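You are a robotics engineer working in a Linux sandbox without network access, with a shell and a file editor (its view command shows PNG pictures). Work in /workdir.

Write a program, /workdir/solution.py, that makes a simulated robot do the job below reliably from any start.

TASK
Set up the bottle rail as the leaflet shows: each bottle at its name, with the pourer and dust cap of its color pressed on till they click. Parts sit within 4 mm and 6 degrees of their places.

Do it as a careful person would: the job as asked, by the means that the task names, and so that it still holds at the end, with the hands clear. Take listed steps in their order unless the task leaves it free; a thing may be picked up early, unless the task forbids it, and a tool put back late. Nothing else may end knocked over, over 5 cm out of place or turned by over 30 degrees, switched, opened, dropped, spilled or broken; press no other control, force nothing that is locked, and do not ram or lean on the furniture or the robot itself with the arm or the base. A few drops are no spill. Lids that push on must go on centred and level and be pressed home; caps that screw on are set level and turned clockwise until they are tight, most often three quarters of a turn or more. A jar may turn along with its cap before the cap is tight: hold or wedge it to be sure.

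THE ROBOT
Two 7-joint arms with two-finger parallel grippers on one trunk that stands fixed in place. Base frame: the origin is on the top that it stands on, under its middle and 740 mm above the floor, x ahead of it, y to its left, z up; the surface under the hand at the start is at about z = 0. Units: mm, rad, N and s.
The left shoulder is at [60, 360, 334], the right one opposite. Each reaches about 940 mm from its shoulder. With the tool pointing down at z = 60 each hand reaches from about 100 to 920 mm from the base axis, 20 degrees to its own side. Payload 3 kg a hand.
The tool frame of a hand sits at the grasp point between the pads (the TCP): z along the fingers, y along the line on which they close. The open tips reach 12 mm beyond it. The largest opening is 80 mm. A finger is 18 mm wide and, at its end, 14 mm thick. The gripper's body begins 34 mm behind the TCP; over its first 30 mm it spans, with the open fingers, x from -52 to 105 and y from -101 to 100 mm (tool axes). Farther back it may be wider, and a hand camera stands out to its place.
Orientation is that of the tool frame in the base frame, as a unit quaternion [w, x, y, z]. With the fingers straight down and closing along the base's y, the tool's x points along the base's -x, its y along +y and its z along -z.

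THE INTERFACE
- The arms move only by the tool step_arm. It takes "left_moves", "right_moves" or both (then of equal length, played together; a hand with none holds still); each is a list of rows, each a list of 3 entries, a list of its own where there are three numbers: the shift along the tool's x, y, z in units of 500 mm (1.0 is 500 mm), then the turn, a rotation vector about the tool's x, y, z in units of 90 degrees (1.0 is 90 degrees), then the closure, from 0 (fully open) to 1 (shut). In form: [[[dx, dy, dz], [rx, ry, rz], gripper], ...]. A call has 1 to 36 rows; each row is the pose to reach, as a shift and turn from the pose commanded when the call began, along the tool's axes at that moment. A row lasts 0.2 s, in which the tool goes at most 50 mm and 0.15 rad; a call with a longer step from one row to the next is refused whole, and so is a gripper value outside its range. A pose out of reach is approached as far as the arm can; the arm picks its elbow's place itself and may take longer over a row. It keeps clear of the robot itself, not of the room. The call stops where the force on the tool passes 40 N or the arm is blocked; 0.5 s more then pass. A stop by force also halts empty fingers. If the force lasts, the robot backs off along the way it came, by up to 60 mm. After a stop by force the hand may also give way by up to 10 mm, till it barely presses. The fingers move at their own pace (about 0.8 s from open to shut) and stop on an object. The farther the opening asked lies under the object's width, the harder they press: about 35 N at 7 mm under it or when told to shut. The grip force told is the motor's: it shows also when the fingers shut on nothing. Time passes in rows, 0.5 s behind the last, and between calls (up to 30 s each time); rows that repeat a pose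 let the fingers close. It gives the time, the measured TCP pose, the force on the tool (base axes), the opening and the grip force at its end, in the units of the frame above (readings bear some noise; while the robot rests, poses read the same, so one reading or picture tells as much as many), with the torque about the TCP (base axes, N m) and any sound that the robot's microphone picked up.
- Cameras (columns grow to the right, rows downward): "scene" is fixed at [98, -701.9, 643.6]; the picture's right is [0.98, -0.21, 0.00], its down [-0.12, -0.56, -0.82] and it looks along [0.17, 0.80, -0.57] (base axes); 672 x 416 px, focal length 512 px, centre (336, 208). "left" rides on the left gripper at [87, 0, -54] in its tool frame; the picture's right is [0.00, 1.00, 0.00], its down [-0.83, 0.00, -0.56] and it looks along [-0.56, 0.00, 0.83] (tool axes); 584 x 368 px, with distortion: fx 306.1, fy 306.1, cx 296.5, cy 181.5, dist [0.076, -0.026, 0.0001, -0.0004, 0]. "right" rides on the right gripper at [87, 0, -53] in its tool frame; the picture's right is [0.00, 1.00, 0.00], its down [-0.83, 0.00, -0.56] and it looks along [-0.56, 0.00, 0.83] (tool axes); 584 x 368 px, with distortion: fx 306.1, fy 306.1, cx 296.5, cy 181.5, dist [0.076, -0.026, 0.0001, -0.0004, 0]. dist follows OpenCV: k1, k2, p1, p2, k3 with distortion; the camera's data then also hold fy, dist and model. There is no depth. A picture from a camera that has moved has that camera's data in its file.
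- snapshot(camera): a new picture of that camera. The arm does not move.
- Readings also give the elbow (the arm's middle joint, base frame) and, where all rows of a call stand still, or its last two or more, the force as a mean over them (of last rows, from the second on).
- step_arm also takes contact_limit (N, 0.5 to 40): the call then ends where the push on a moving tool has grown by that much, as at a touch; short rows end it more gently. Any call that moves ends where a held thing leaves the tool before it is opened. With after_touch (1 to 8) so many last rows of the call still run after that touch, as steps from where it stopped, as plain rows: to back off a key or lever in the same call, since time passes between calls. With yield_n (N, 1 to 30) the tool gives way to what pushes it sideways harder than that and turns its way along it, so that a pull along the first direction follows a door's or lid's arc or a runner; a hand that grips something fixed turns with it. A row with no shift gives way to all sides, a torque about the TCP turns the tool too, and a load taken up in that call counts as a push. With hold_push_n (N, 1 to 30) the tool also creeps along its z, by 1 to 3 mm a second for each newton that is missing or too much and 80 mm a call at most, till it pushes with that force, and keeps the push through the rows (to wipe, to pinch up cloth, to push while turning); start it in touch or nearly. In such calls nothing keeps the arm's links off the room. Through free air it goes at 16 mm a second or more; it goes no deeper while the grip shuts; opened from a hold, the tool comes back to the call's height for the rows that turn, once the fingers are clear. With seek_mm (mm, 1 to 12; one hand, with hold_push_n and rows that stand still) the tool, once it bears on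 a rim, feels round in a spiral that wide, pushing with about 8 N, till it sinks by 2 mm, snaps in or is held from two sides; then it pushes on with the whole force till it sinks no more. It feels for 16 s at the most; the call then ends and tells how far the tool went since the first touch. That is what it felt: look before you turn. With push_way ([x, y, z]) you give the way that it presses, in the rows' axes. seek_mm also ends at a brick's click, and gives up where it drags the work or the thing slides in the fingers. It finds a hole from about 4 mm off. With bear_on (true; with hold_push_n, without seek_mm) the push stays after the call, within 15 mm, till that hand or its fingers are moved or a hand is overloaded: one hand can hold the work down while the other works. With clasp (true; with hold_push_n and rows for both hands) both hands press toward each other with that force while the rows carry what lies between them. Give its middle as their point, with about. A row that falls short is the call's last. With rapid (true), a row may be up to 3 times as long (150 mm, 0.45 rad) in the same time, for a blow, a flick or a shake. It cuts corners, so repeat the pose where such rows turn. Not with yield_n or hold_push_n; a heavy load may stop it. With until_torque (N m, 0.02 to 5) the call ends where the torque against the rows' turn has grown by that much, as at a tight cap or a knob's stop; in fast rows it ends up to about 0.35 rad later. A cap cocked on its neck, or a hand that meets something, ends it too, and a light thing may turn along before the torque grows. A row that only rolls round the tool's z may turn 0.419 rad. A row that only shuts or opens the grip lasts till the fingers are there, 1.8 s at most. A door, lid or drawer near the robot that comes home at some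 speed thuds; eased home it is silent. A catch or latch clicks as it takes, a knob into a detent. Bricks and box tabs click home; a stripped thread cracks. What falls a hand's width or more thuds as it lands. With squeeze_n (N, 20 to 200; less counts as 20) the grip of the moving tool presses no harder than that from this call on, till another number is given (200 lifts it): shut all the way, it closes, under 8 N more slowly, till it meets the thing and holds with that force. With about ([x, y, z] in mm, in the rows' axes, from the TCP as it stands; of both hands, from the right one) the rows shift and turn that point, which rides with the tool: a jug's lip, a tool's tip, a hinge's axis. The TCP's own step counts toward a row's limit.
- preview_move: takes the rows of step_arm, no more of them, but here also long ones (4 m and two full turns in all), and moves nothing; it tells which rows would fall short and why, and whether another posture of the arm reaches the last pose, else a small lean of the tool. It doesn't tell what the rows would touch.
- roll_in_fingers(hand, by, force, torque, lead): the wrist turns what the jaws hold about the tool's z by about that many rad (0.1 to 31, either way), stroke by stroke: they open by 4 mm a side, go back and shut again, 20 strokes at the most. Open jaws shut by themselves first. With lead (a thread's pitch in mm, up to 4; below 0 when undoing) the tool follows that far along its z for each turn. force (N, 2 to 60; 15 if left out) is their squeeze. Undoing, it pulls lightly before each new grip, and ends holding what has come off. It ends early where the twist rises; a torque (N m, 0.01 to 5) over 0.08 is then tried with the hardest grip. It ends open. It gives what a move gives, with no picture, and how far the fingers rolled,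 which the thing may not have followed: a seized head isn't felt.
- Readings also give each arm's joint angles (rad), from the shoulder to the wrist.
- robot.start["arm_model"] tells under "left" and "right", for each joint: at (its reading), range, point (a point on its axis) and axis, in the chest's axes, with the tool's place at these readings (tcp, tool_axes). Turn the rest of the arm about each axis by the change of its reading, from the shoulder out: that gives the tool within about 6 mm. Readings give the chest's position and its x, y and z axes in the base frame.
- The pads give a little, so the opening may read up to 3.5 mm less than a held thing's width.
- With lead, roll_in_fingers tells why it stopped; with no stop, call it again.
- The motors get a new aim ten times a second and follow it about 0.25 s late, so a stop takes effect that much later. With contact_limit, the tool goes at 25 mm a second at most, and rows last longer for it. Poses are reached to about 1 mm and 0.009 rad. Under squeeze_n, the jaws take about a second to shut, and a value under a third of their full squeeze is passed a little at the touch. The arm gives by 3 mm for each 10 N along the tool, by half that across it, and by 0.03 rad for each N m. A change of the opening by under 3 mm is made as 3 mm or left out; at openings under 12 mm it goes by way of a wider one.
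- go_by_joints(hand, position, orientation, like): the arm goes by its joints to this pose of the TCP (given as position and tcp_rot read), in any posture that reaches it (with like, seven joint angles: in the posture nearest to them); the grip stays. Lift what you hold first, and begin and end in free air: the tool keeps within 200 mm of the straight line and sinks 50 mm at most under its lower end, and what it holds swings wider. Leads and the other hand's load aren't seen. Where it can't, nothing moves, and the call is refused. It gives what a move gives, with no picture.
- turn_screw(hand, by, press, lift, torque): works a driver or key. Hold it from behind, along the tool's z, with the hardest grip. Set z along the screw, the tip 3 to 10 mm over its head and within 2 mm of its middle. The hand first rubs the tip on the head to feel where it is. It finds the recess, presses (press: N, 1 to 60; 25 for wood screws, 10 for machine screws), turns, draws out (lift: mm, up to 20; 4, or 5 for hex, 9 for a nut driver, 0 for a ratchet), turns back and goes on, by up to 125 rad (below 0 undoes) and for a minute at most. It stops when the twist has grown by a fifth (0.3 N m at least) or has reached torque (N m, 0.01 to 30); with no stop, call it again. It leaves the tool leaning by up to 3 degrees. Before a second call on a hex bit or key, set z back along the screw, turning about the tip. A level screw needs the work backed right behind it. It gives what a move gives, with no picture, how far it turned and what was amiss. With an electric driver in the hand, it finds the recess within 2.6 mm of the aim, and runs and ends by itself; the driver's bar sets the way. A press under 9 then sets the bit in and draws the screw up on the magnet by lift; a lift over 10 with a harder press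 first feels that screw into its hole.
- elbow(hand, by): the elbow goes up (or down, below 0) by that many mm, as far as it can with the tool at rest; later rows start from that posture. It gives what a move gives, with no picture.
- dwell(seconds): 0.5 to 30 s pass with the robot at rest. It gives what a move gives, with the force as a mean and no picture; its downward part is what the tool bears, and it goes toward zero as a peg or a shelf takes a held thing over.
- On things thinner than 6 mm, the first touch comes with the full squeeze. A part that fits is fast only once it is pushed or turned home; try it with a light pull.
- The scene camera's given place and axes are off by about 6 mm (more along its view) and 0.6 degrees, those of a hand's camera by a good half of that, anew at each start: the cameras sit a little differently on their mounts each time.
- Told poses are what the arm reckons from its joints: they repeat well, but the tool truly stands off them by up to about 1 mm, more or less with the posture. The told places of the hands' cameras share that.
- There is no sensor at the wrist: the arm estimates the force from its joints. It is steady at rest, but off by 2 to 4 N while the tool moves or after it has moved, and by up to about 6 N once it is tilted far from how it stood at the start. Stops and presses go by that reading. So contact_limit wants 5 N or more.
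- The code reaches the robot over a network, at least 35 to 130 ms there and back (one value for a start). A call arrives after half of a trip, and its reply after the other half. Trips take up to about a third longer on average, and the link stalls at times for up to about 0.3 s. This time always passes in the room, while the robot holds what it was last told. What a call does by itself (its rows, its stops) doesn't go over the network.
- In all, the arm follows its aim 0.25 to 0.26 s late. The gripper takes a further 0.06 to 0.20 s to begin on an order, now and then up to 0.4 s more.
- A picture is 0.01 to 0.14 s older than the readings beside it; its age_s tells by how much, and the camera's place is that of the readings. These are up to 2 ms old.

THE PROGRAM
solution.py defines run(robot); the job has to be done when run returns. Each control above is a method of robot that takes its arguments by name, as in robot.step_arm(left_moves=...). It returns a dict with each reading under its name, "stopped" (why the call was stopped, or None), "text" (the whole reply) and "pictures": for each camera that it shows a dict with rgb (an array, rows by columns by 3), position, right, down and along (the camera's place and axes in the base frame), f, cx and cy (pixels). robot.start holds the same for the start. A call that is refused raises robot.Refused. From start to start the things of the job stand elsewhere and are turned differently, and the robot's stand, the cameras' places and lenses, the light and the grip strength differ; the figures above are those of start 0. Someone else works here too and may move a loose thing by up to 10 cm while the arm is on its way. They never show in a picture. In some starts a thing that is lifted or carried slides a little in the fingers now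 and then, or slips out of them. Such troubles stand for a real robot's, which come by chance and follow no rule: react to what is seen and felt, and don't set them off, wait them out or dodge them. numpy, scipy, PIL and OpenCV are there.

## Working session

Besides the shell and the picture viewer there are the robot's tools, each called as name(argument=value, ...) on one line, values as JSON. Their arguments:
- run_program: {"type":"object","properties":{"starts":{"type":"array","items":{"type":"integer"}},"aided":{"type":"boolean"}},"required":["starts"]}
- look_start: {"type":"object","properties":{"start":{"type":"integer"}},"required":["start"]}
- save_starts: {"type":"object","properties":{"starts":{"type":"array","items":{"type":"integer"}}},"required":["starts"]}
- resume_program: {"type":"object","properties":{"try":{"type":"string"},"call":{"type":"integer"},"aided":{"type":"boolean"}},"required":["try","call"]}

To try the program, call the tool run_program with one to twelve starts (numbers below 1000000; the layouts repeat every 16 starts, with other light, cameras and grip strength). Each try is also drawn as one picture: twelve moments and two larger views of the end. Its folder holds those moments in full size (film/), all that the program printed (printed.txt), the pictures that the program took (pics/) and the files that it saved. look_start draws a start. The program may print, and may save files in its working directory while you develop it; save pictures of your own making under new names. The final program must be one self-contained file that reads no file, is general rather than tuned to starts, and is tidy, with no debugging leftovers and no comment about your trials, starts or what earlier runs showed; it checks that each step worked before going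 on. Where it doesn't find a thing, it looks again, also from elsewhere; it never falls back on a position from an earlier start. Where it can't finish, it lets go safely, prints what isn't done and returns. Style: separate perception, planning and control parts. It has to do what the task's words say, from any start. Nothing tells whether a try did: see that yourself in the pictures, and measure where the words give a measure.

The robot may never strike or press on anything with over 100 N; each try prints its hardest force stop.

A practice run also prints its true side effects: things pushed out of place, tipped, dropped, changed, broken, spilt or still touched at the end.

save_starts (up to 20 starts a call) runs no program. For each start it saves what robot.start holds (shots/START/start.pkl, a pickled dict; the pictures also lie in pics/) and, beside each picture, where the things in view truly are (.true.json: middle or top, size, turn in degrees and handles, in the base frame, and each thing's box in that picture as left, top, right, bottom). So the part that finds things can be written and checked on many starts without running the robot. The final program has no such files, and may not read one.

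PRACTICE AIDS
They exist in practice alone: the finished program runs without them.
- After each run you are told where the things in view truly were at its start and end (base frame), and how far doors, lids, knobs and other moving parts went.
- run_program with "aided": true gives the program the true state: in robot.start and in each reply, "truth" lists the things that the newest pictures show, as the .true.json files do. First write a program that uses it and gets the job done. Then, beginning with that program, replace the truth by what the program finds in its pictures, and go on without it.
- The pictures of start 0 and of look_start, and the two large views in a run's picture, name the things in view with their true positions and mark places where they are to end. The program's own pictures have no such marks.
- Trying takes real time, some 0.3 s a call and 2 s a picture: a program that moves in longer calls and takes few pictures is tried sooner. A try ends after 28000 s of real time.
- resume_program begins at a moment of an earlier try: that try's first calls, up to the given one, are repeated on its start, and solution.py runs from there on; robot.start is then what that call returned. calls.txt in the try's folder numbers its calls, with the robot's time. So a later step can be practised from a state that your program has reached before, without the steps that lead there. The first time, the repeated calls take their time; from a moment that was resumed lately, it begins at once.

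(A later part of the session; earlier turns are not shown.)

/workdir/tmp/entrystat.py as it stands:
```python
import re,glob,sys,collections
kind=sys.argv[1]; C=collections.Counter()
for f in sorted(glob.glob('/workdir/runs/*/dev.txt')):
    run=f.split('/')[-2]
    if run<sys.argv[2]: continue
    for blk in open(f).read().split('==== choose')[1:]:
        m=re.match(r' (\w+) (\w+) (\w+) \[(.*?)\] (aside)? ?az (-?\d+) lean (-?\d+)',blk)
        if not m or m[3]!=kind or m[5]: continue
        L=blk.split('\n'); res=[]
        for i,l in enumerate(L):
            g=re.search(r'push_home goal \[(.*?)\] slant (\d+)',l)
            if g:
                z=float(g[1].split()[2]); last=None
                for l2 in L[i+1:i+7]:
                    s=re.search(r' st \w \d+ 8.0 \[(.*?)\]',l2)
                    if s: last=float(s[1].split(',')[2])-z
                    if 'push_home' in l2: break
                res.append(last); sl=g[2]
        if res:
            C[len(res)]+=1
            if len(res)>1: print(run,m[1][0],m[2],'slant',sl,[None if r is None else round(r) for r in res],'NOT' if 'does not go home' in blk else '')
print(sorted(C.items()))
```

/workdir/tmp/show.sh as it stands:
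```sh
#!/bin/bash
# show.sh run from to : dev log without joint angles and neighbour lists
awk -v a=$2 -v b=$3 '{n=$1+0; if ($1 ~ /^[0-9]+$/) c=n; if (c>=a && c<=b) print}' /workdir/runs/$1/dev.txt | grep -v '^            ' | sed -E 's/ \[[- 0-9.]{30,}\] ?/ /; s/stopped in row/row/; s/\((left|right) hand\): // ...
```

run_program(starts=[1040,1041,1042,1043,1044,1045,1046,1047,1052,1053,1054,1055], aided=true)

```text
start 1040: the program ran to its end; ended at 903 s after 490 calls; force stops 0; side effects: none; picture: runs/038_start1040/film.png
truly, at the start (base frame, mm): bottle rail middle [338.0, 52.0, 25.0], turned 9.0 degrees; small light rum bottle middle [262.0, 373.0, 78.0], turned -64.0 degrees; small gold rum bottle middle [437.0, 215.0, 78.0], turned 160.0 degrees; small dark rum bottle middle [307.0, 266.0, 78.0], turned 65.0 degrees; small lime juice bottle middle [394.0, 327.0, 78.0], turned 7.0 degrees; blue pourer middle [355.0, -269.0, 42.0], turned -92.0 degrees; blue dust cap middle [173.0, -189.0, 8.0], turned 90.0 degrees; yellow pourer middle [389.0, -124.0, 19.0], turned 55.0 degrees; yellow dust cap middle [184.0, -77.0, 8.0], turned -135.0 degrees; red pourer middle [423.0, -279.0, 19.0], turned 128.0 degrees; red dust cap middle [278.0, -72.0, 8.0], turned 14.0 degrees; green pourer middle [356.0, -219.0, 42.0], turned -92.0 degrees; green dust cap middle [279.0, -166.0, 8.0], turned 125.0 degrees; leaflet middle [650.0, 43.0, 133.0], turned -85.0 degrees; drying block middle [356.0, -244.0, 14.0], turned -92.0 degrees
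truly, at the end (base frame, mm): bottle rail middle [338.0, 52.0, 25.0], turned 9.0 degrees; small light rum bottle middle [227.0, 35.0, 86.0], turned 166.0 degrees; small gold rum bottle middle [301.0, 46.0, 86.0], turned -169.0 degrees; small dark rum bottle middle [375.0, 59.0, 86.0], turned 3.0 degrees; small lime juice bottle middle [447.0, 68.0, 86.0], turned -43.0 degrees; blue pourer middle [227.0, 35.0, 177.0], turned -51.0 degrees; blue dust cap middle [227.0, 35.0, 199.0], turned -162.0 degrees; yellow pourer middle [301.0, 46.0, 177.0], turned -109.0 degrees; yellow dust cap middle [301.0, 46.0, 199.0], turned -80.0 degrees; red pourer middle [375.0, 59.0, 177.0], turned -100.0 degrees; red dust cap middle [375.0, 59.0, 199.0], turned -46.0 degrees; green pourer middle [447.0, 68.0, 177.0], turned -62.0 degrees; green dust cap middle [447.0, 68.0, 199.0], turned -48.0 degrees
The yellow bottle is in place.
Trying again: the red bottle slipped out of the fingers.
The green bottle is in place.
The blue bottle is in place.
Trying again: the red bottle slipped out of the fingers.
The red bottle is in place.
The green pourer is in place.
The blue pourer is in place.
The red pourer is in place.
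The yellow pourer is in place.
The green cap is in place.
The blue cap is in place.
The yellow cap is in place.
The red cap is in place.
The bottle rail is set up.

start 1041: the program ran to its end; ended at 746 s after 456 calls; force stops 0; side effects: none; picture: runs/038_start1041/film.png
truly, at the start (base frame, mm): bottle rail middle [274.0, 55.0, 25.0], turned 164.0 degrees; small light rum bottle middle [287.0, 403.0, 78.0], turned 100.0 degrees; small gold rum bottle middle [495.0, 236.0, 78.0], turned -108.0 degrees; small dark rum bottle middle [333.0, 251.0, 78.0], turned -84.0 degrees; small lime juice bottle middle [417.0, 358.0, 78.0], turned -13.0 degrees; blue pourer middle [432.0, -265.0, 19.0], turned 65.0 degrees; blue dust cap middle [211.0, -247.0, 8.0], turned 104.0 degrees; yellow pourer middle [472.0, -58.0, 19.0], turned 2.0 degrees; yellow dust cap middle [214.0, -117.0, 8.0], turned -39.0 degrees; red pourer middle [487.0, -293.0, 19.0], turned 132.0 degrees; red dust cap middle [335.0, -98.0, 8.0], turned -161.0 degrees; green pourer middle [494.0, -157.0, 19.0], turned -20.0 degrees; green dust cap middle [311.0, -258.0, 16.0], turned -95.0 degrees; drying block middle [385.0, -250.0, 14.0], turned -90.0 degrees; leaflet middle [656.0, 40.0, 133.0], turned -92.0 degrees
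truly, at the end (base frame, mm): bottle rail middle [274.0, 55.0, 25.0], turned 164.0 degrees; small light rum bottle middle [381.0, 25.0, 86.0], turned 140.0 degrees; small gold rum bottle middle [310.0, 45.0, 86.0], turned -86.0 degrees; small dark rum bottle middle [237.0, 67.0, 86.0], turned -152.0 degrees; small lime juice bottle middle [166.0, 85.0, 86.0], turned 107.0 degrees; blue pourer middle [381.0, 25.0, 177.0], turned -61.0 degrees; blue dust cap middle [381.0, 25.0, 199.0], turned 113.0 degrees; yellow pourer middle [310.0, 45.0, 177.0], turned -108.0 degrees; yellow dust cap middle [310.0, 45.0, 199.0], turned -122.0 degrees; red pourer middle [237.0, 67.0, 177.0], turned 61.0 degrees; red dust cap middle [237.0, 67.0, 199.0], turned -123.0 degrees; green pourer middle [166.0, 85.0, 177.0], turned -129.0 degrees; green dust cap middle [166.0, 85.0, 199.0], turned 106.0 degrees
The yellow bottle is in place.
The red bottle is in place.
The green bottle is in place.
The blue bottle is in place.
The red pourer is in place.
The green pourer is in place.
The yellow pourer is in place.
The blue pourer is in place.
The green cap is in place.
The yellow cap is in place.
The red cap is in place.
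Trying again: the blue cap slipped out of the fingers.
The blue cap is in place.
The bottle rail is set up.

start 1042: the program ran to its end; ended at 845 s after 559 calls; force stops 0; side effects: none; picture: runs/038_start1042/film.png
truly, at the start (base frame, mm): bottle rail middle [317.0, 149.0, 25.0], turned 7.0 degrees; small light rum bottle middle [343.0, 276.0, 78.0], turned -118.0 degrees; small gold rum bottle middle [346.0, 362.0, 78.0], turned -77.0 degrees; small dark rum bottle middle [158.0, 256.0, 78.0], turned -9.0 degrees; small lime juice bottle middle [484.0, 396.0, 78.0], turned 121.0 degrees; blue pourer middle [463.0, -172.0, 42.0], turned -76.0 degrees; blue dust cap middle [104.0, -226.0, 8.0], turned -83.0 degrees; yellow pourer middle [248.0, -54.0, 19.0], turned 83.0 degrees; yellow dust cap middle [115.0, -104.0, 8.0], turned 17.0 degrees; red pourer middle [523.0, -304.0, 19.0], turned -53.0 degrees; red dust cap middle [215.0, -145.0, 8.0], turned 138.0 degrees; green pourer middle [451.0, -124.0, 42.0], turned -76.0 degrees; green dust cap middle [220.0, -198.0, 8.0], turned 101.0 degrees; drying block middle [457.0, -148.0, 14.0], turned -76.0 degrees; leaflet middle [661.0, 38.0, 133.0], turned -91.0 degrees
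truly, at the end (base frame, mm): bottle rail middle [317.0, 149.0, 25.0], turned 7.0 degrees; small light rum bottle middle [207.0, 137.0, 86.0], turned -109.0 degrees; small gold rum bottle middle [280.0, 146.0, 86.0], turned -56.0 degrees; small dark rum bottle middle [353.0, 155.0, 86.0], turned -10.0 degrees; small lime juice bottle middle [428.0, 164.0, 86.0], turned 91.0 degrees; blue pourer middle [207.0, 137.0, 177.0], turned -41.0 degrees; blue dust cap middle [207.0, 137.0, 199.0], turned 32.0 degrees; yellow pourer middle [280.0, 146.0, 177.0], turned -70.0 degrees; yellow dust cap middle [280.0, 146.0, 199.0], turned -112.0 degrees; red pourer middle [353.0, 155.0, 177.0], turned -99.0 degrees; red dust cap middle [353.0, 155.0, 199.0], turned -103.0 degrees; green pourer middle [428.0, 164.0, 177.0], turned -60.0 degrees; green dust cap middle [428.0, 164.0, 199.0], turned 63.0 degrees
The blue bottle is in place.
Trying again: the yellow bottle does not go home.
The green bottle is in place.
The yellow bottle is in place.
The red bottle is in place.
The blue pourer is in place.
The green pourer is in place.
The red pourer is in place.
The yellow pourer is in place.
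The yellow cap is in place.
The green cap is in place.
The red cap is in place.
Trying again: the blue cap slipped out of the fingers.
The blue cap is in place.
The bottle rail is set up.

start 1043: the program ran to its end; ended at 736 s after 415 calls; force stops 0; side effects: none; picture: runs/038_start1043/film.png
truly, at the start (base frame, mm): bottle rail middle [334.0, 199.0, 25.0], turned -51.0 degrees; small light rum bottle middle [210.0, 485.0, 78.0], turned 52.0 degrees; small gold rum bottle middle [315.0, 492.0, 78.0], turned 158.0 degrees; small dark rum bottle middle [266.0, 395.0, 78.0], turned 155.0 degrees; small lime juice bottle middle [431.0, 504.0, 78.0], turned 161.0 degrees; blue pourer middle [418.0, -95.0, 42.0], turned -84.0 degrees; blue dust cap middle [303.0, -273.0, 8.0], turned 57.0 degrees; yellow pourer middle [408.0, 4.0, 42.0], turned -84.0 degrees; yellow dust cap middle [204.0, -143.0, 8.0], turned 144.0 degrees; red pourer middle [505.0, -119.0, 19.0], turned 68.0 degrees; red dust cap middle [332.0, -53.0, 8.0], turned -140.0 degrees; green pourer middle [413.0, -46.0, 42.0], turned -84.0 degrees; green dust cap middle [267.0, -74.0, 8.0], turned -157.0 degrees; leaflet middle [612.0, 176.0, 133.0], turned -99.0 degrees; drying block middle [416.0, -70.0, 14.0], turned -84.0 degrees
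truly, at the end (base frame, mm): bottle rail middle [334.0, 199.0, 25.0], turned -51.0 degrees; small light rum bottle middle [265.0, 286.0, 86.0], turned 63.0 degrees; small gold rum bottle middle [311.0, 229.0, 86.0], turned 90.0 degrees; small dark rum bottle middle [358.0, 172.0, 86.0], turned 115.0 degrees; small lime juice bottle middle [404.0, 111.0, 86.0], turned 104.0 degrees; blue pourer middle [265.0, 286.0, 177.0], turned -2.0 degrees; blue dust cap middle [265.0, 286.0, 199.0], turned 47.0 degrees; yellow pourer middle [311.0, 229.0, 177.0], turned -52.0 degrees; yellow dust cap middle [311.0, 229.0, 199.0], turned 17.0 degrees; red pourer middle [358.0, 172.0, 177.0], turned -149.0 degrees; red dust cap middle [358.0, 172.0, 199.0], turned 51.0 degrees; green pourer middle [404.0, 111.0, 177.0], turned -83.0 degrees; green dust cap middle [404.0, 111.0, 199.0], turned -84.0 degrees
The yellow bottle is in place.
The red bottle is in place.
The green bottle is in place.
The blue bottle is in place.
The green pourer is in place.
The yellow pourer is in place.
The blue pourer is in place.
The red pourer is in place.
The blue cap is in place.
The red cap is in place.
The yellow cap is in place.
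The green cap is in place.
The bottle rail is set up.

start 1044: the program ran to its end; ended at 712 s after 454 calls; force stops 0; side effects: none; picture: runs/038_start1044/film.png
truly, at the start (base frame, mm): bottle rail middle [316.0, 69.0, 25.0], turned 164.0 degrees; small light rum bottle middle [213.0, 424.0, 78.0], turned 83.0 degrees; small gold rum bottle middle [381.0, 268.0, 78.0], turned -7.0 degrees; small dark rum bottle middle [191.0, 275.0, 78.0], turned 51.0 degrees; small lime juice bottle middle [464.0, 400.0, 78.0], turned 144.0 degrees; blue pourer middle [495.0, -230.0, 42.0], turned -66.0 degrees; blue dust cap middle [267.0, -294.0, 8.0], turned 1.0 degrees; yellow pourer middle [347.0, -133.0, 19.0], turned 99.0 degrees; yellow dust cap middle [89.0, -93.0, 8.0], turned -125.0 degrees; red pourer middle [292.0, -353.0, 19.0], turned -177.0 degrees; red dust cap middle [266.0, -159.0, 8.0], turned 173.0 degrees; green pourer middle [475.0, -184.0, 42.0], turned -66.0 degrees; green dust cap middle [241.0, -235.0, 8.0], turned 12.0 degrees; leaflet middle [631.0, 203.0, 133.0], turned -89.0 degrees; drying block middle [485.0, -207.0, 14.0], turned -66.0 degrees
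truly, at the end (base frame, mm): bottle rail middle [316.0, 69.0, 25.0], turned 164.0 degrees; small light rum bottle middle [421.0, 38.0, 86.0], turned 32.0 degrees; small gold rum bottle middle [352.0, 60.0, 86.0], turned -17.0 degrees; small dark rum bottle middle [280.0, 80.0, 86.0], turned 144.0 degrees; small lime juice bottle middle [209.0, 99.0, 86.0], turned -96.0 degrees; blue pourer middle [421.0, 38.0, 177.0], turned -53.0 degrees; blue dust cap middle [421.0, 38.0, 199.0], turned -81.0 degrees; yellow pourer middle [352.0, 60.0, 177.0], turned 60.0 degrees; yellow dust cap middle [352.0, 60.0, 199.0], turned -123.0 degrees; red pourer middle [280.0, 80.0, 177.0], turned 59.0 degrees; red dust cap middle [280.0, 80.0, 199.0], turned -122.0 degrees; green pourer middle [209.0, 99.0, 177.0], turned -28.0 degrees; green dust cap middle [209.0, 99.0, 199.0], turned -108.0 degrees
The yellow bottle is in place.
The green bottle is in place.
The blue bottle is in place.
The red bottle is in place.
The blue pourer is in place.
The green pourer is in place.
The red pourer is in place.
The yellow pourer is in place.
The blue cap is in place.
The green cap is in place.
The red cap is in place.
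The yellow cap is in place.
The bottle rail is set up.

start 1045: the program ran to its end; ended at 844 s after 477 calls; force stops 0; side effects: none; picture: runs/038_start1045/film.png
truly, at the start (base frame, mm): bottle rail middle [315.0, 67.0, 25.0], turned 26.0 degrees; small light rum bottle middle [207.0, 328.0, 78.0], turned 69.0 degrees; small gold rum bottle middle [396.0, 226.0, 78.0], turned -23.0 degrees; small dark rum bottle middle [343.0, 378.0, 78.0], turned 157.0 degrees; small lime juice bottle middle [440.0, 315.0, 78.0], turned 166.0 degrees; blue pourer middle [334.0, -305.0, 19.0], turned 79.0 degrees; blue dust cap middle [254.0, -375.0, 8.0], turned -35.0 degrees; yellow pourer middle [354.0, -86.0, 19.0], turned 72.0 degrees; yellow dust cap middle [163.0, -110.0, 8.0], turned 167.0 degrees; red pourer middle [473.0, -318.0, 19.0], turned -72.0 degrees; red dust cap middle [261.0, -99.0, 8.0], turned 114.0 degrees; green pourer middle [385.0, -225.0, 42.0], turned -90.0 degrees; green dust cap middle [224.0, -299.0, 8.0], turned -33.0 degrees; leaflet middle [661.0, 37.0, 133.0], turned -91.0 degrees; drying block middle [385.0, -250.0, 14.0], turned -90.0 degrees
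truly, at the end (base frame, mm): bottle rail middle [315.0, 67.0, 25.0], turned 26.0 degrees; small light rum bottle middle [213.0, 18.0, 86.0], turned -1.0 degrees; small gold rum bottle middle [281.0, 50.0, 86.0], turned -31.0 degrees; small dark rum bottle middle [349.0, 83.0, 86.0], turned -134.0 degrees; small lime juice bottle middle [416.0, 113.0, 86.0], turned -174.0 degrees; blue pourer middle [213.0, 18.0, 177.0], turned -90.0 degrees; blue dust cap middle [213.0, 18.0, 199.0], turned -58.0 degrees; yellow pourer middle [281.0, 50.0, 177.0], turned -79.0 degrees; yellow dust cap middle [281.0, 50.0, 199.0], turned -82.0 degrees; red pourer middle [349.0, 83.0, 177.0], turned -52.0 degrees; red dust cap middle [349.0, 83.0, 199.0], turned -44.0 degrees; green pourer middle [416.0, 113.0, 177.0], turned -60.0 degrees; green dust cap middle [416.0, 113.0, 199.0], turned -47.0 degrees
The yellow bottle is in place.
The red bottle is in place.
The green bottle is in place.
The blue bottle is in place.
The red pourer is in place.
The green pourer is in place.
The yellow pourer is in place.
The blue pourer is in place.
The blue cap is in place.
The green cap is in place.
The red cap is in place.
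Trying again: the yellow cap lies otherwise than planned.
The yellow cap is in place.
The bottle rail is set up.

start 1046: the program ran to its end; ended at 720 s after 423 calls; force stops 0; side effects: none; picture: runs/038_start1046/film.png
truly, at the start (base frame, mm): bottle rail middle [256.0, 135.0, 25.0], turned -28.0 degrees; small light rum bottle middle [202.0, 533.0, 78.0], turned -82.0 degrees; small gold rum bottle middle [376.0, 350.0, 78.0], turned -30.0 degrees; small dark rum bottle middle [218.0, 363.0, 78.0], turned -67.0 degrees; small lime juice bottle middle [456.0, 553.0, 78.0], turned 45.0 degrees; blue pourer middle [415.0, -163.0, 42.0], turned -89.0 degrees; blue dust cap middle [188.0, -267.0, 8.0], turned -15.0 degrees; yellow pourer middle [413.0, -63.0, 42.0], turned -89.0 degrees; yellow dust cap middle [296.0, -5.0, 8.0], turned -76.0 degrees; red pourer middle [595.0, -160.0, 19.0], turned 47.0 degrees; red dust cap middle [295.0, -66.0, 8.0], turned -11.0 degrees; green pourer middle [414.0, -113.0, 42.0], turned -89.0 degrees; green dust cap middle [268.0, -181.0, 8.0], turned 144.0 degrees; leaflet middle [600.0, 137.0, 133.0], turned -80.0 degrees; drying block middle [415.0, -138.0, 14.0], turned -89.0 degrees
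truly, at the end (base frame, mm): bottle rail middle [256.0, 135.0, 25.0], turned -28.0 degrees; small light rum bottle middle [159.0, 187.0, 86.0], turned 128.0 degrees; small gold rum bottle middle [224.0, 153.0, 86.0], turned -42.0 degrees; small dark rum bottle middle [290.0, 119.0, 86.0], turned -37.0 degrees; small lime juice bottle middle [354.0, 82.0, 86.0], turned 4.0 degrees; blue pourer middle [159.0, 187.0, 177.0], turned -68.0 degrees; blue dust cap middle [159.0, 187.0, 199.0], turned -120.0 degrees; yellow pourer middle [224.0, 153.0, 177.0], turned -42.0 degrees; yellow dust cap middle [224.0, 153.0, 199.0], turned -88.0 degrees; red pourer middle [290.0, 119.0, 177.0], turned -178.0 degrees; red dust cap middle [290.0, 119.0, 199.0], turned 28.0 degrees; green pourer middle [354.0, 82.0, 177.0], turned -58.0 degrees; green dust cap middle [354.0, 82.0, 199.0], turned -18.0 degrees
The yellow bottle is in place.
The green bottle is in place.
The red bottle is in place.
The blue bottle is in place.
The yellow pourer is in place.
The green pourer is in place.
The blue pourer is in place.
The red pourer is in place.
The green cap is in place.
The yellow cap is in place.
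The red cap is in place.
The blue cap is in place.
The bottle rail is set up.

start 1047: the program ran to its end; ended at 846 s after 513 calls; force stops 0; side effects: none; picture: runs/038_start1047/film.png
truly, at the start (base frame, mm): bottle rail middle [280.0, 112.0, 25.0], turned 0.0 degrees; small light rum bottle middle [357.0, 304.0, 78.0], turned -89.0 degrees; small gold rum bottle middle [564.0, 287.0, 78.0], turned -40.0 degrees; small dark rum bottle middle [195.0, 232.0, 78.0], turned -146.0 degrees; small lime juice bottle middle [319.0, 448.0, 78.0], turned -90.0 degrees; blue pourer middle [385.0, -225.0, 42.0], turned -90.0 degrees; blue dust cap middle [308.0, -213.0, 8.0], turned 20.0 degrees; yellow pourer middle [407.0, -11.0, 19.0], turned 6.0 degrees; yellow dust cap middle [197.0, -117.0, 8.0], turned -10.0 degrees; red pourer middle [233.0, -346.0, 19.0], turned -176.0 degrees; red dust cap middle [254.0, -7.0, 8.0], turned 53.0 degrees; green pourer middle [385.0, -175.0, 42.0], turned -90.0 degrees; leaflet middle [578.0, -18.0, 133.0], turned -83.0 degrees; drying block middle [385.0, -200.0, 14.0], turned -90.0 degrees
truly, at the end (base frame, mm): bottle rail middle [280.0, 112.0, 25.0], turned 0.0 degrees; small light rum bottle middle [169.0, 113.0, 86.0], turned -39.0 degrees; small gold rum bottle middle [244.0, 110.0, 86.0], turned -119.0 degrees; small dark rum bottle middle [318.0, 111.0, 86.0], turned -167.0 degrees; small lime juice bottle middle [390.0, 115.0, 86.0], turned -119.0 degrees; blue pourer middle [169.0, 113.0, 177.0], turned -52.0 degrees; blue dust cap middle [169.0, 113.0, 199.0], turned 33.0 degrees; yellow pourer middle [244.0, 110.0, 177.0], turned -83.0 degrees; yellow dust cap middle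 [244.0, 110.0, 199.0], turned -113.0 degrees; red pourer middle [318.0, 111.0, 177.0], turned -111.0 degrees; red dust cap middle [318.0, 111.0, 199.0], turned -23.0 degrees; green pourer middle [390.0, 115.0, 177.0], turned -69.0 degrees; green dust cap middle [390.0, 115.0, 199.0], turned -67.0 degrees
The blue bottle is in place.
The red bottle is in place.
The green bottle is in place.
The yellow bottle is in place.
The blue pourer is in place.
The green pourer is in place.
The red pourer is in place.
The yellow pourer is in place.
The yellow cap is in place.
Trying again: the blue cap slipped out of the fingers.
Trying again: the blue cap slipped out of the fingers.
The blue cap is in place.
The green cap is in place.
The red cap is in place.
The bottle rail is set up.

start 1052: the program ran to its end; ended at 842 s after 455 calls; force stops 0; side effects: none; picture: runs/038_start1052/film.png
truly, at the start (base frame, mm): bottle rail middle [352.0, 130.0, 25.0], turned 144.0 degrees; small light rum bottle middle [199.0, 433.0, 78.0], turned -117.0 degrees; small gold rum bottle middle [615.0, 342.0, 78.0], turned 64.0 degrees; small dark rum bottle middle [370.0, 389.0, 78.0], turned -154.0 degrees; small lime juice bottle middle [526.0, 429.0, 78.0], turned -1.0 degrees; blue pourer middle [362.0, -218.0, 42.0], turned -103.0 degrees; blue dust cap middle [146.0, -238.0, 8.0], turned 37.0 degrees; yellow pourer middle [384.0, -121.0, 42.0], turned -103.0 degrees; yellow dust cap middle [154.0, -116.0, 8.0], turned 53.0 degrees; red pourer middle [460.0, -319.0, 19.0], turned -136.0 degrees; red dust cap middle [268.0, -98.0, 8.0], turned -174.0 degrees; green pourer middle [373.0, -169.0, 42.0], turned -103.0 degrees; green dust cap middle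 [280.0, -261.0, 8.0], turned 37.0 degrees; drying block middle [367.0, -194.0, 14.0], turned -103.0 degrees; leaflet middle [641.0, 26.0, 133.0], turned -83.0 degrees
truly, at the end (base frame, mm): bottle rail middle [352.0, 130.0, 25.0], turned 144.0 degrees; small light rum bottle middle [442.0, 65.0, 86.0], turned 143.0 degrees; small gold rum bottle middle [380.0, 107.0, 86.0], turned 50.0 degrees; small dark rum bottle middle [321.0, 151.0, 86.0], turned -102.0 degrees; small lime juice bottle middle [262.0, 193.0, 86.0], turned -171.0 degrees; blue pourer middle [442.0, 65.0, 177.0], turned -95.0 degrees; blue dust cap middle [442.0, 65.0, 199.0], turned -47.0 degrees; yellow pourer middle [380.0, 107.0, 177.0], turned -77.0 degrees; yellow dust cap middle [380.0, 107.0, 199.0], turned 38.0 degrees; red pourer middle [321.0, 151.0, 177.0], turned 72.0 degrees; red dust cap middle [321.0, 151.0, 199.0], turned 70.0 degrees; green pourer middle [262.0, 193.0, 177.0], turned 176.0 degrees; green dust cap middle [262.0, 193.0, 199.0], turned -142.0 degrees
The red bottle is in place.
The yellow bottle is in place.
The green bottle is in place.
The blue bottle is in place.
The yellow pourer is in place.
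The red pourer is in place.
Trying again: the right arm cannot go on that way.
The blue pourer is in place.
The green pourer is in place.
The yellow cap is in place.
The red cap is in place.
The green cap is in place.
The blue cap is in place.
The bottle rail is set up.

start 1053: the program ran to its end; ended at 895 s after 515 calls; force stops 0; side effects: none; picture: runs/038_start1053/film.png
truly, at the start (base frame, mm): bottle rail middle [293.0, 103.0, 25.0], turned -96.0 degrees; small light rum bottle middle [265.0, 510.0, 78.0], turned 149.0 degrees; small gold rum bottle middle [403.0, 300.0, 78.0], turned -170.0 degrees; small dark rum bottle middle [149.0, 203.0, 78.0], turned 110.0 degrees; small lime juice bottle middle [463.0, 393.0, 78.0], turned -66.0 degrees; blue pourer middle [264.0, -173.0, 19.0], turned -124.0 degrees; blue dust cap middle [187.0, -304.0, 8.0], turned -25.0 degrees; yellow pourer middle [388.0, -113.0, 42.0], turned -88.0 degrees; yellow dust cap middle [200.0, -162.0, 8.0], turned 78.0 degrees; red pourer middle [480.0, -293.0, 19.0], turned 119.0 degrees; red dust cap middle [316.0, -94.0, 8.0], turned 114.0 degrees; green pourer middle [390.0, -163.0, 42.0], turned -88.0 degrees; green dust cap middle [247.0, -272.0, 8.0], turned 42.0 degrees; leaflet middle [581.0, -17.0, 133.0], turned -93.0 degrees; drying block middle [390.0, -188.0, 14.0], turned -88.0 degrees
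truly, at the end (base frame, mm): bottle rail middle [293.0, 103.0, 25.0], turned -96.0 degrees; small light rum bottle middle [306.0, 215.0, 86.0], turned 169.0 degrees; small gold rum bottle middle [297.0, 141.0, 86.0], turned 152.0 degrees; small dark rum bottle middle [287.0, 67.0, 86.0], turned 60.0 degrees; small lime juice bottle middle [280.0, -6.0, 86.0], turned -152.0 degrees; blue pourer middle [306.0, 215.0, 177.0], turned 18.0 degrees; blue dust cap middle [306.0, 215.0, 199.0], turned 62.0 degrees; yellow pourer middle [297.0, 141.0, 177.0], turned -137.0 degrees; yellow dust cap middle [298.0, 141.0, 200.0], turned -22.0 degrees; red pourer middle [287.0, 67.0, 177.0], turned -141.0 degrees; red dust cap middle [287.0, 67.0, 199.0], turned -32.0 degrees; green pourer middle [280.0, -6.0, 177.0], turned -71.0 degrees; green dust cap middle [280.0, -6.0, 199.0], turned -62.0 degrees
The yellow bottle is in place.
The green bottle is in place.
The blue bottle is in place.
The red bottle is in place.
The green pourer is in place.
The yellow pourer is in place.
The blue pourer is in place.
The red pourer is in place.
The green cap is in place.
The yellow cap is in place.
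Trying again: the red cap slipped out of the fingers.
The red cap is in place.
Trying again: the blue cap lies otherwise than planned.
The blue cap is in place.
The bottle rail is set up.

start 1054: the program ran to its end; ended at 773 s after 473 calls; force stops 0; side effects: none; picture: runs/038_start1054/film.png
truly, at the start (base frame, mm): bottle rail middle [336.0, 262.0, 25.0], turned -136.0 degrees; small light rum bottle middle [137.0, 464.0, 78.0], turned 35.0 degrees; small gold rum bottle middle [483.0, 454.0, 78.0], turned -74.0 degrees; small dark rum bottle middle [283.0, 507.0, 78.0], turned -119.0 degrees; small lime juice bottle middle [488.0, 601.0, 78.0], turned -13.0 degrees; blue pourer middle [436.0, -98.0, 42.0], turned -90.0 degrees; blue dust cap middle [168.0, -202.0, 8.0], turned -161.0 degrees; yellow pourer middle [436.0, 2.0, 42.0], turned -90.0 degrees; yellow dust cap middle [210.0, 72.0, 8.0], turned 145.0 degrees; red pourer middle [499.0, -246.0, 19.0], turned -12.0 degrees; red dust cap middle [186.0, -13.0, 8.0], turned -65.0 degrees; green pourer middle [436.0, -48.0, 42.0], turned -90.0 degrees; green dust cap middle [252.0, -71.0, 8.0], turned -109.0 degrees; leaflet middle [629.0, 71.0, 133.0], turned -82.0 degrees; drying block middle [436.0, -73.0, 14.0], turned -90.0 degrees
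truly, at the end (base frame, mm): bottle rail middle [336.0, 262.0, 25.0], turned -136.0 degrees; small light rum bottle middle [417.0, 337.0, 86.0], turned 45.0 degrees; small gold rum bottle middle [364.0, 288.0, 86.0], turned -88.0 degrees; small dark rum bottle middle [310.0, 235.0, 86.0], turned -179.0 degrees; small lime juice bottle middle [256.0, 184.0, 86.0], turned -92.0 degrees; blue pourer middle [417.0, 337.0, 177.0], turned -41.0 degrees; blue dust cap middle [417.0, 337.0, 199.0], turned 62.0 degrees; yellow pourer middle [364.0, 288.0, 177.0], turned -80.0 degrees; yellow dust cap middle [364.0, 288.0, 199.0], turned -72.0 degrees; red pourer middle [310.0, 235.0, 177.0], turned -47.0 degrees; red dust cap middle [310.0, 235.0, 199.0], turned -17.0 degrees; green pourer middle [256.0, 184.0, 177.0], turned -66.0 degrees; green dust cap middle [257.0, 183.0, 200.0], turned -27.0 degrees
Trying again: the yellow bottle slipped out of the fingers.
The red bottle is in place.
The green bottle is in place.
The yellow bottle is in place.
The blue bottle is in place.
The blue pourer is in place.
The red pourer is in place.
The yellow pourer is in place.
The green pourer is in place.
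The green cap has not clicked yet.
The green cap is in place.
The red cap is in place.
The blue cap is in place.
The yellow cap is in place.
The bottle rail is set up.

start 1055: the program ran to its end; ended at 897 s after 480 calls; force stops 0; side effects: none; picture: runs/038_start1055/film.png
truly, at the start (base frame, mm): bottle rail middle [272.0, 166.0, 25.0], turned -21.0 degrees; small light rum bottle middle [348.0, 552.0, 78.0], turned -19.0 degrees; small gold rum bottle middle [437.0, 409.0, 78.0], turned -170.0 degrees; small dark rum bottle middle [306.0, 329.0, 78.0], turned -122.0 degrees; small lime juice bottle middle [431.0, 502.0, 78.0], turned -18.0 degrees; blue pourer middle [494.0, -150.0, 19.0], turned 97.0 degrees; blue dust cap middle [170.0, -158.0, 8.0], turned 102.0 degrees; yellow pourer middle [352.0, 22.0, 42.0], turned -81.0 degrees; yellow dust cap middle [176.0, 4.0, 8.0], turned 5.0 degrees; red pourer middle [404.0, -269.0, 19.0], turned -15.0 degrees; red dust cap middle [265.0, -10.0, 8.0], turned 92.0 degrees; green pourer middle [360.0, -27.0, 42.0], turned -81.0 degrees; green dust cap middle [300.0, -242.0, 8.0], turned 85.0 degrees; leaflet middle [590.0, 167.0, 133.0], turned -90.0 degrees; drying block middle [364.0, -52.0, 14.0], turned -81.0 degrees
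truly, at the end (base frame, mm): bottle rail middle [272.0, 166.0, 25.0], turned -21.0 degrees; small light rum bottle middle [169.0, 204.0, 86.0], turned -161.0 degrees; small gold rum bottle middle [237.0, 179.0, 86.0], turned 179.0 degrees; small dark rum bottle middle [307.0, 152.0, 86.0], turned -134.0 degrees; small lime juice bottle middle [376.0, 127.0, 86.0], turned -100.0 degrees; blue pourer middle [169.0, 204.0, 177.0], turned -103.0 degrees; blue dust cap middle [169.0, 204.0, 199.0], turned -110.0 degrees; yellow pourer middle [237.0, 179.0, 177.0], turned -68.0 degrees; yellow dust cap middle [237.0, 179.0, 199.0], turned 2.0 degrees; red pourer middle [307.0, 152.0, 177.0], turned -118.0 degrees; red dust cap middle [307.0, 152.0, 199.0], turned -92.0 degrees; green pourer middle [376.0, 127.0, 177.0], turned -58.0 degrees; green dust cap middle [376.0, 127.0, 199.0], turned -115.0 degrees
The yellow bottle is in place.
Trying again: the red bottle slipped out of the fingers.
The green bottle is in place.
The red bottle is in place.
The blue bottle is in place.
The yellow pourer is in place.
The green pourer is in place.
The red pourer is in place.
The blue pourer is in place.
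The green cap is in place.
Trying again: the yellow cap has moved.
The blue cap is in place.
The red cap is in place.
The yellow cap is in place.
The bottle rail is set up.
```

```bash
cd /workdir; for r in runs/038*; do echo -n "$(basename $r) snaps $(grep -c 'HEARD.*snap' $r/dev.txt); "; done; echo; n=$(grep -n 'choose.*green cap' runs/038_start1054/dev.txt | tail -1 | cut -d: -f1); sed -n "$((n+12)),$((n+62))p" runs/038_start1054/dev.txt | grep -v '^            ' | sed -E 's/ \[[- 0-9.]{30,}\] ?/ /; s/stopped in row/row/; s/\((left|right) hand\): //; s/the force on the tool changed by as much as was asked[^H]*/limit /' | cut -c1-160
```

```text
038_start1040 snaps 8; 038_start1041 snaps 8; 038_start1042 snaps 8; 038_start1043 snaps 8; 038_start1044 snaps 8; 038_start1045 snaps 8; 038_start1046 snaps 8; 038_start1047 snaps 8; 038_start1052 snaps 8; 038_start1053 snaps 8; 038_start1054 snaps 8; 038_start1055 snaps 8; 
295  496   st l 1  [251.0, -74.1, 15.4] F [1.8, -1.6, 0.1] w 12.5 2.6 
296  499   st l 9  [243.1, -97.3, 257.3] F [2.4, -1.2, -1.0] w 12.5 2.4 
297  504   gj l [262. 178. 297.] dq 2.63 dt 5.4 off 0.02 
299  505 measure_held green cap 0.91 shift [ 0.4 -0.1  0.1] turn 0.1 err(depth,lat,z) [ 2.  -0.3  0.9] tilt 0/0
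300  507   st l 2  [262.0, 177.4, 275.2] F [2.1, -2.1, 0.1] w 12.7 2.4 
302  508 measure_held green cap 0.94 shift [ 2.4  0.1 -0.1] turn 0.2 err(depth,lat,z) [ 1.2 -0.   1. ] tilt 0/0
302  508 measure_seated green pourer 0.00 shift [0. 0. 0.] err(depth,lat,z) [ 0.2 -0.7 -0.4] tilt 0/0
303  510   st l 3  [261.2, 177.7, 242.2] F [2.1, -1.8, -0.1] w 12.5 2.4 
305  511 measure_held green cap 0.94 shift [ 1.1 -0.1  0.9] turn 0.1 err(depth,lat,z) [1.5 0.1 0.9] tilt 0/1
305  511 measure_seated green pourer 0.70 shift [-0.9  0.6  0.6] err(depth,lat,z) [ 1.2 -0.4  0.3] tilt 0/0
305  511 push_home goal [260.6 178.1 207. ] slant 78
306  512   st l 1  [261.1, 177.9, 244.2] F [2.4, -1.8, -0.2] w 12.4 2.2 
307  514   st l 4 8.0 [261.0, 177.8, 226.8] F [1.4, -3.1, 0.2] w 13.7 5.3 
309  515 measure_held green cap 0.69 shift [ 1.5  0.1 -0.6] turn 0.1 err(depth,lat,z) [0.5 0.3 0.7] tilt 0/1
310  517   st l 6 8.0 [260.9, 177.6, 209.3] F [0.8, -2.4, 0.2] w 13.8 8.0 
311  520   st l 9 18.0 [261.4, 177.7, 199.3] F [-0.1, -2.2, 8.6] w 13.8 7.5 
312  520   st l 1 28.0 [261.4, 177.8, 199.3] F [0.1, -2.2, 8.6] w 13.8 7.9 
313  521   st l 1  [261.4, 177.8, 199.5] F [0.2, -2.1, 2.2] w 13.8 7.5 
315  522 measure_held green cap 0.28 shift [-2.8  0.1 -8.6] turn 9.3 err(depth,lat,z) [-4.3 -0.1 -3. ] tilt 9/0
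316  524   st l 1  [261.4, 177.8, 199.4] F [0.3, -2.1, 0.7] w 35.8 0.0  HEARD snap
317  525   st l 2  [261.2, 177.9, 229.0] F [2.1, -2.4, -0.2] w 35.8 0.1 
319  526 measure_seated green cap 0.63 shift [0.2 0.1 1.1] err(depth,lat,z) [1.8 0.2 1.3] tilt 0/0
320  527   st l 3  [260.7, 178.4, 302.4] F [1.1, -2.2, -0.7] w 35.8 0.1 
321  529   gj l [393. 192. 295.] dq 0.94 dt 2.1 off 0.00 
322  530   st l 1  [392.9, 192.2, 295.3] F [1.4, -2.9, 0.3] w 79.7 0.1 
325  540   gj l [522. 609. 390.] dq 3.11 dt 8.8 off 0.08 
326  544   gj r [477.  37. 358.] dq 1.45 dt 3.9 off 0.51 
327  546   gj r [256. 184. 323.] dq 1.08 dt 2.5 off 0.04 
328  548   st r 1  [255.7, 184.4, 322.7] F [0.5, 0.9, 0.0] w 0.0 18.4 
329  549   st r 4  [255.7, 184.1, 258.0] F [0.1, 0.6, -0.9] w 0.0 19.1 
331  550 measure_seated green cap 0.51 shift [3.3 2.3 0.7] err(depth,lat,z) [3.9 0.5 0.9] tilt 0/0
332  551   st r 1  [255.7, 184.5, 238.6] F [0.5, 0.8, 0.9] w 0.0 18.3 
333  552   st r 3 8.0 [255.6, 184.3, 230.0] F [0.8, 1.0, 1.1] w 0.0 18.6 
334  555   st r 9 18.0 [255.9, 185.2, 228.3] F [1.2, 0.5, 1.2] w 0.0 17.9  STOP row 9 limit 
335  557   st r 7 28.0 [255.8, 185.1, 228.0] F [1.0, 0.8, 18.2] w 0.0 18.5 
336  558   st r 1  [255.9, 183.7, 228.3] F [1.4, -0.4, 2.4] w 0.0 18.3 
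337  559   st r 5  [255.7, 183.3, 322.4] F [0.2, 1.6, -0.3] w 0.0 18.3 
337  559 
==== choose left red cap [186. -13.   8.]  az 0 lean -30 h 19 open 37 cost 1.5 cpu 4
338  567   gj r [ 610. -280.  393.] dq 1.55 dt 7.7 off 0.00 
339  569   gj r [ 522. -610.  390.] dq 0.96 dt 2.3 off 0.08 
340  573   gj l [412.  17. 293.] dq 1.42 dt 3.8 off 0.47 
341  576   gj l [208. -60. 249.] dq 1.03 dt 2.5 off 0.03 
342  577   st l 1  [207.4, -59.8, 248.5] F [3.7, -1.4, 0.1] w 37.3 0.1 
343  578   st l 5  [207.3, -60.2, 98.5] F [1.0, -2.1, 0.2] w 37.3 0.1 
345  579 find_parts 
346  580   st l 2  [195.6, -33.4, 48.9] F [1.5, -0.2, 0.5] w 37.3 0.0 
349  582   st l 1  [194.6, -30.8, 42.3] F [1.8, -0.9, 0.7] w 37.3 0.1 
350  584   st l 7 8.0 [188.1, -16.4, 16.7] F [1.7, -1.2, 0.4] w 37.3 0.0 
```

```bash
cd /workdir; n=$(grep -n 'measure_held yellow cap' runs/038_start1053/dev.txt | tail -1 | cut -d: -f1); sed -n "$((n-6)),$((n+12))p" runs/038_start1053/dev.txt | grep -v '^            ' | sed -E 's/ \[[- 0-9.]{30,}\] ?/ /; s/stopped in row/row/; s/\((left|right) hand\): //; s/the force on the tool changed by as much as was asked[^H]*/limit /' | cut -c1-160; for r in $(grep -l 'cap slipped' runs/038*/dev.txt); do for k in $(grep 'cap slipped' $r | awk '{print $1}'); do echo "## $r $k"; tmp/show.sh $(basename $(dirname $r)) $((k-3)) $k 150; done; done
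```

```text
356  610   st l 3  [304.7, 141.9, 244.1] F [2.3, -0.6, 1.3] w 12.2 1.4 
358  611 measure_held yellow cap 0.83 shift [ 1.  -0.   1.5] turn 0.4 err(depth,lat,z) [1.5 0.  1.2] tilt 1/1
358  611 measure_seated yellow pourer 0.62 shift [0.6 0.2 0.8] err(depth,lat,z) [ 0.5 -0.7  0.7] tilt 0/0
358  611 push_home goal [306.7 141.6 208.8] slant 55
359  612   st l 1  [306.5, 141.7, 246.7] F [1.9, 0.3, 1.5] w 12.5 3.1 
360  614   st l 4 8.0 [306.9, 141.7, 228.4] F [1.1, -1.3, 3.2] w 13.7 7.2 
362  615 measure_held yellow cap 0.75 shift [ 1.6  0.  -0.1] turn 0.9 err(depth,lat,z) [ 1.2 -0.8  1.1] tilt 1/1
363  618   st l 6 8.0 [306.5, 141.5, 210.9] F [2.3, 0.8, 2.1] w 13.9 7.6 
364  620   st l 9 18.0 [307.4, 141.2, 201.3] F [2.6, -1.4, 11.6] w 13.9 7.1  HEARD snap
365  621   st l 1  [307.4, 141.2, 201.3] F [2.2, -0.9, 4.2] w 13.9 7.4 
366  622   st l 1  [307.4, 141.2, 201.3] F [2.5, -0.8, 3.2] w 37.8 0.0 
367  623   st l 2  [307.2, 141.2, 231.1] F [1.9, 0.2, 2.2] w 37.8 0.1 
369  624   (truth moved) yellow dust cap [299.0, 141.0, 218.0] -> [298.0, 141.0, 200.0] 1
369  624 measure_seated yellow cap 0.85 shift [-1.  -0.3  0.3] err(depth,lat,z) [ 2.5 -0.3  1. ] tilt 0/1
370  625   st l 3  [306.7, 141.3, 304.3] F [1.7, -1.2, -0.7] w 37.8 0.1 
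370  625 
==== choose left red cap [315. -93.   8.] aside az 345 lean 20 h 16 open 32 cost 3.0 cpu 15
371  642   gj l [381.  -0. 310.] dq 0.50 dt 16.4 off 0.08 
372  643   gj l [ 320. -124.  255.] dq 0.38 dt 1.3 off 0.01 
## runs/038_start1041/dev.txt 409
406  669   st l 7 8.0 [209.8, -244.0, 16.6] F [-0.9, 2.5, 1.5] w 38.0 0.1 
406  669 take_hold 0.94 err(depth,lat,z) [ 0.1  0.2 -0. ] tilt 94/94 yaw 104/104
407  671   st l 1  [209.8, -244.0, 16.8] F [-0.9, 3.9, 3.7] w 11.7 5.2 
408  674   st l 10  [194.7, -187.7, 241.7] F [-0.1, -0.1, -0.1] w 11.5 0.0 
409  674 MISHAP the blue cap slipped out of the fingers
## runs/038_start1042/dev.txt 508
505  758   st l 7 8.0 [329.8, -254.7, 15.1] F [-0.2, 1.2, 0.1] w 35.0 0.0 
505  758 take_hold 0.89 err(depth,lat,z) [ 0.2  0.6 -0.1] tilt 94/93 yaw -40/48
506  759   st l 1  [329.7, -254.8, 16.1] F [-0.9, 1.2, 2.1] w 13.4 11.9 
507  761   st l 9  [349.0, -270.9, 185.2] F [-0.9, 0.9, -1.4] w 12.0 0.0  STOP row 7 the held thing left the tool; the commanded pose is now the measu
508  761 MISHAP the blue cap slipped out of the fingers
## runs/038_start1047/dev.txt 340
337  542   st l 7 8.0 [312.1, -211.8, 15.2] F [-0.8, 2.8, 2.0] w 35.5 0.0 
337  542 take_hold 0.91 err(depth,lat,z) [ 0.9 -0.   0.1] tilt 94/94 yaw 20/20
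338  543   st l 1  [312.1, -211.8, 15.2] F [-0.8, 2.7, 2.0] w 12.2 3.5 
339  544   st l 9  [334.6, -203.3, 113.7] F [-0.8, 1.7, -0.3] w 11.6 0.2  STOP row 5 the held thing left the tool; the commanded pose is now the measu
340  544 MISHAP the blue cap slipped out of the fingers
## runs/038_start1047/dev.txt 363
360  587   st l 1  [332.6, -208.0, 15.9] F [0.5, 2.8, 3.4] w 12.0 2.0 
361  590   st l 9  [355.9, -202.1, 257.1] F [-1.3, 3.2, 0.6] w 12.0 2.1 
362  598   gj l [169. 103. 298.] dq 4.42 dt 8.1 off 0.09  HEARD thud
363  598 MISHAP the blue cap slipped out of the fingers
## runs/038_start1053/dev.txt 387
384  655   st l 1  [315.4, -92.3, 15.6] F [0.1, 0.5, 1.2] w 15.8 0.1 
385  657   st l 1  [315.4, -92.3, 15.5] F [0.4, 0.5, 1.1] w 6.8 32.1  STOP row 1 the held thing left the tool; the commanded pose is now the measured 
386  660   st l 10  [321.1, -124.3, 255.1] F [1.0, 1.1, 0.1] w 12.0 0.1 
387  660 MISHAP the red cap slipped out of the fingers
```

```bash
cd /workdir; k=$(grep 'does not go home' runs/038_start1042/dev.txt | awk '{print $1}'); echo $k; tmp/show.sh 038_start1042 60 95 170 | grep -v '^$'; tmp/show.sh 038_start1042 95 $k 150 | grep 'push_home\| 8.0 ' | head -26; cd tmp; python3 entrystat.py bottle 038 | tail -5
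```

```text
151
 60   98 find_parts 
 61   99   st r 2  [358.9, 351.6, 176.9] F [2.2, 0.1, -2.4] w 47.6 0.0 
 64  101   st r 1  [355.8, 354.3, 169.0] F [1.0, 0.9, -2.2] w 47.6 0.1 
 65  103   st r 7 8.0 [344.6, 363.4, 143.6] F [0.9, -0.8, 0.5] w 47.6 0.0 
 65  103 take_hold 0.75 err(depth,lat,z) [ 2.  -0.  -0.3] tilt 0/0
 66  104   st r 1  [344.6, 363.7, 144.4] F [1.4, 0.3, 1.8] w 27.2 40.1 
 67  106   st r 8  [344.6, 364.0, 338.1] F [0.4, 0.4, -5.1] w 26.9 40.1 
 68  109   gj r [280. 145. 296.] dq 1.07 dt 2.9 off 0.06 
 70  110 measure_held yellow bottle 0.85 shift [ 0.6  1.3 -2.1] turn 1.2 err(depth,lat,z) [-0.7 -0.4  2.3] tilt 1/0
 71  112   st r 3  [275.6, 144.5, 237.1] F [1.6, -0.7, -4.4] w 26.9 39.3 
 73  113 measure_held yellow bottle 0.86 shift [-0.  -0.1  0. ] turn 0.0 err(depth,lat,z) [-0.3 -0.2  2.9] tilt 0/2
 73  113 measure_rail 0.98 n7 shift [ 0.1 -1.   0. ] true [317.0, 149.0, 25.0] got [316.7 148.4   0. ]
 74  115   st r 3  [275.6, 144.2, 202.1] F [1.0, -1.0, -2.6] w 26.9 40.3 
 76  116 measure_held yellow bottle 0.88 shift [-0.2  0.1  0.3] turn 0.1 err(depth,lat,z) [-0.5  0.2  2.7] tilt 0/2
 76  116 measure_rail 0.95 n23 shift [ 0.1 -1.   0. ] true [317.0, 149.0, 25.0] got [316.7 148.4   0. ]
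 76  116 push_home goal [275.8 144.  149.9] slant 29
 77  117   st r 1  [275.4, 144.1, 202.1] F [0.9, -1.1, -3.0] w 26.9 40.0 
 78  119   st r 20 8.0 [275.4, 144.4, 186.8] F [0.9, -0.7, -3.2] w 26.9 39.8  STOP row 8 limit
 79  120   st r 1  [276.0, 144.3, 201.9] F [1.8, -0.7, -5.7] w 26.9 39.7 
 80  121   st r 2  [276.1, 144.4, 202.0] F [1.8, -0.6, -5.2] w 26.9 39.6 
 82  122 measure_held yellow bottle 0.88 shift [ 0. -0.  0.] turn 0.0 err(depth,lat,z) [-0.2 -0.2  2.5] tilt 0/2
 82  122 measure_rail 0.99 n15 shift [ 0.1 -0.9  0. ] true [317.0, 149.0, 25.0] got [316.7 148.5   0. ]
 82  122 push_home goal [278.3 143.2 150. ] slant 29
 83  123   st r 1  [279.0, 143.1, 202.2] F [1.2, -0.8, -5.5] w 26.9 40.2 
 84  125   st r 20 8.0 [277.7, 143.4, 187.1] F [-0.1, -1.3, -4.1] w 26.9 40.0  STOP row 7 limit
 85  126   st r 1  [278.3, 143.0, 201.9] F [0.6, -0.9, -4.4] w 26.9 39.5 
 86  127   st r 2  [276.9, 143.8, 201.9] F [1.1, -1.0, -4.9] w 26.9 39.9 
 88  128 measure_held yellow bottle 0.88 shift [-1.2 -0.1  0.8] turn 0.6 err(depth,lat,z) [-0.1 -0.   2.3] tilt 1/1
 88  128 measure_rail 0.99 n16 shift [ 0.1 -0.8  0. ] true [317.0, 149.0, 25.0] got [316.7 148.7   0. ]
 88  128 push_home goal [273.6 144.8 150.1] slant 28
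 89  129   st r 1  [275.0, 144.6, 202.1] F [1.5, -1.6, -4.5] w 26.9 39.7 
 90  131   st r 20 8.0 [274.5, 144.5, 187.6] F [1.4, -2.3, -3.6] w 26.9 39.7  STOP row 7 limit
 91  132   st r 1  [274.2, 145.3, 202.5] F [2.8, 0.0, -3.2] w 26.9 40.1 
 92  133   st r 2  [275.9, 144.0, 201.2] F [2.8, 0.6, -2.9] w 26.9 40.4 
 94  134 measure_held yellow bottle 0.87 shift [-0.2  0.1  0.2] turn 0.1 err(depth,lat,z) [ 0.2 -0.5  2.7] tilt 0/2
 94  134 measure_rail 0.99 n15 shift [ 0.1 -0.5  0. ] true [317.0, 149.0, 25.0] got [316.7 148.9   0. ]
 94  134 push_home goal [277.9 145.6 150.2] slant 28
 95  136   st r 1  [277.8, 145.6, 201.6] F [2.5, 0.7, -3.0] w 26.9 39.8 
 96  138   st r 20 8.0 [277.7, 145.6, 188.0] F [0.4, -1.4, -2.8] w 26.9 40.5  STOP row 7 limit
100  140 push_home goal [274.1 142.4 150.2] slant 28
102  145   st r 20 8.0 [274.6, 142.2, 186.8] F [0.6, -0.2, -4.1] w 26.9 39.8  STOP row 8 limit
106  147 push_home goal [276.5 141.6 150.2] slant 28
108  151   st r 20 8.0 [276.1, 142.4, 186.9] F [3.6, -1.7, -4.8] w 26.9 39.9  STOP row 8 limit
112  154 push_home goal [275.6 146.6 150.3] slant 28
114  157   st r 20 8.0 [275.8, 145.6, 187.9] F [0.6, -1.2, -4.4] w 26.9 40.3  STOP row 7 limit
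118  160 push_home goal [280.4 144.9 150.3] slant 28
120  163   st r 20 8.0 [280.5, 145.6, 194.1] F [1.5, -0.2, -3.5] w 26.9 39.9  STOP row 5 limit
124  166 push_home goal [271.8 143.3 150.4] slant 28
126  169   st r 20 8.0 [272.8, 144.0, 188.0] F [2.5, -0.3, -4.0] w 26.9 40.3  STOP row 8 limit
130  172 push_home goal [279.1 140.8 150.4] slant 28
132  176   st r 20 8.0 [277.3, 140.7, 187.2] F [0.3, 1.2, -1.2] w 26.9 39.9  STOP row 7 limit
136  178 push_home goal [273.4 147.5 150.5] slant 28
138  182   st r 20 8.0 [274.7, 146.6, 188.0] F [2.1, -0.6, -2.2] w 26.9 39.7  STOP row 7 limit
142  185 push_home goal [277.7 148.3 150.5] slant 28
144  188   st r 20 8.0 [277.9, 148.5, 194.4] F [-0.9, -1.0, -3.6] w 26.9 39.6  STOP row 6 limit
148  191 push_home goal [274.8 140.  150.5] slant 28
150  195   st r 20 8.0 [274.3, 140.2, 188.2] F [2.5, -1.4, -2.8] w 26.9 39.8  STOP row 8 limit
038_start1042 r yellow slant 28 [37, 37, 38, 38, 37, 37, 38, 44, 38, 37, 38, 44, 38] NOT
038_start1044 r green slant 28 [37, 44, 3] 
038_start1045 r yellow slant 1 [40, 5] 
038_start1053 l blue slant 43 [36, 37, 4] 
[(1, 45), (2, 1), (3, 2), (13, 1)]
```

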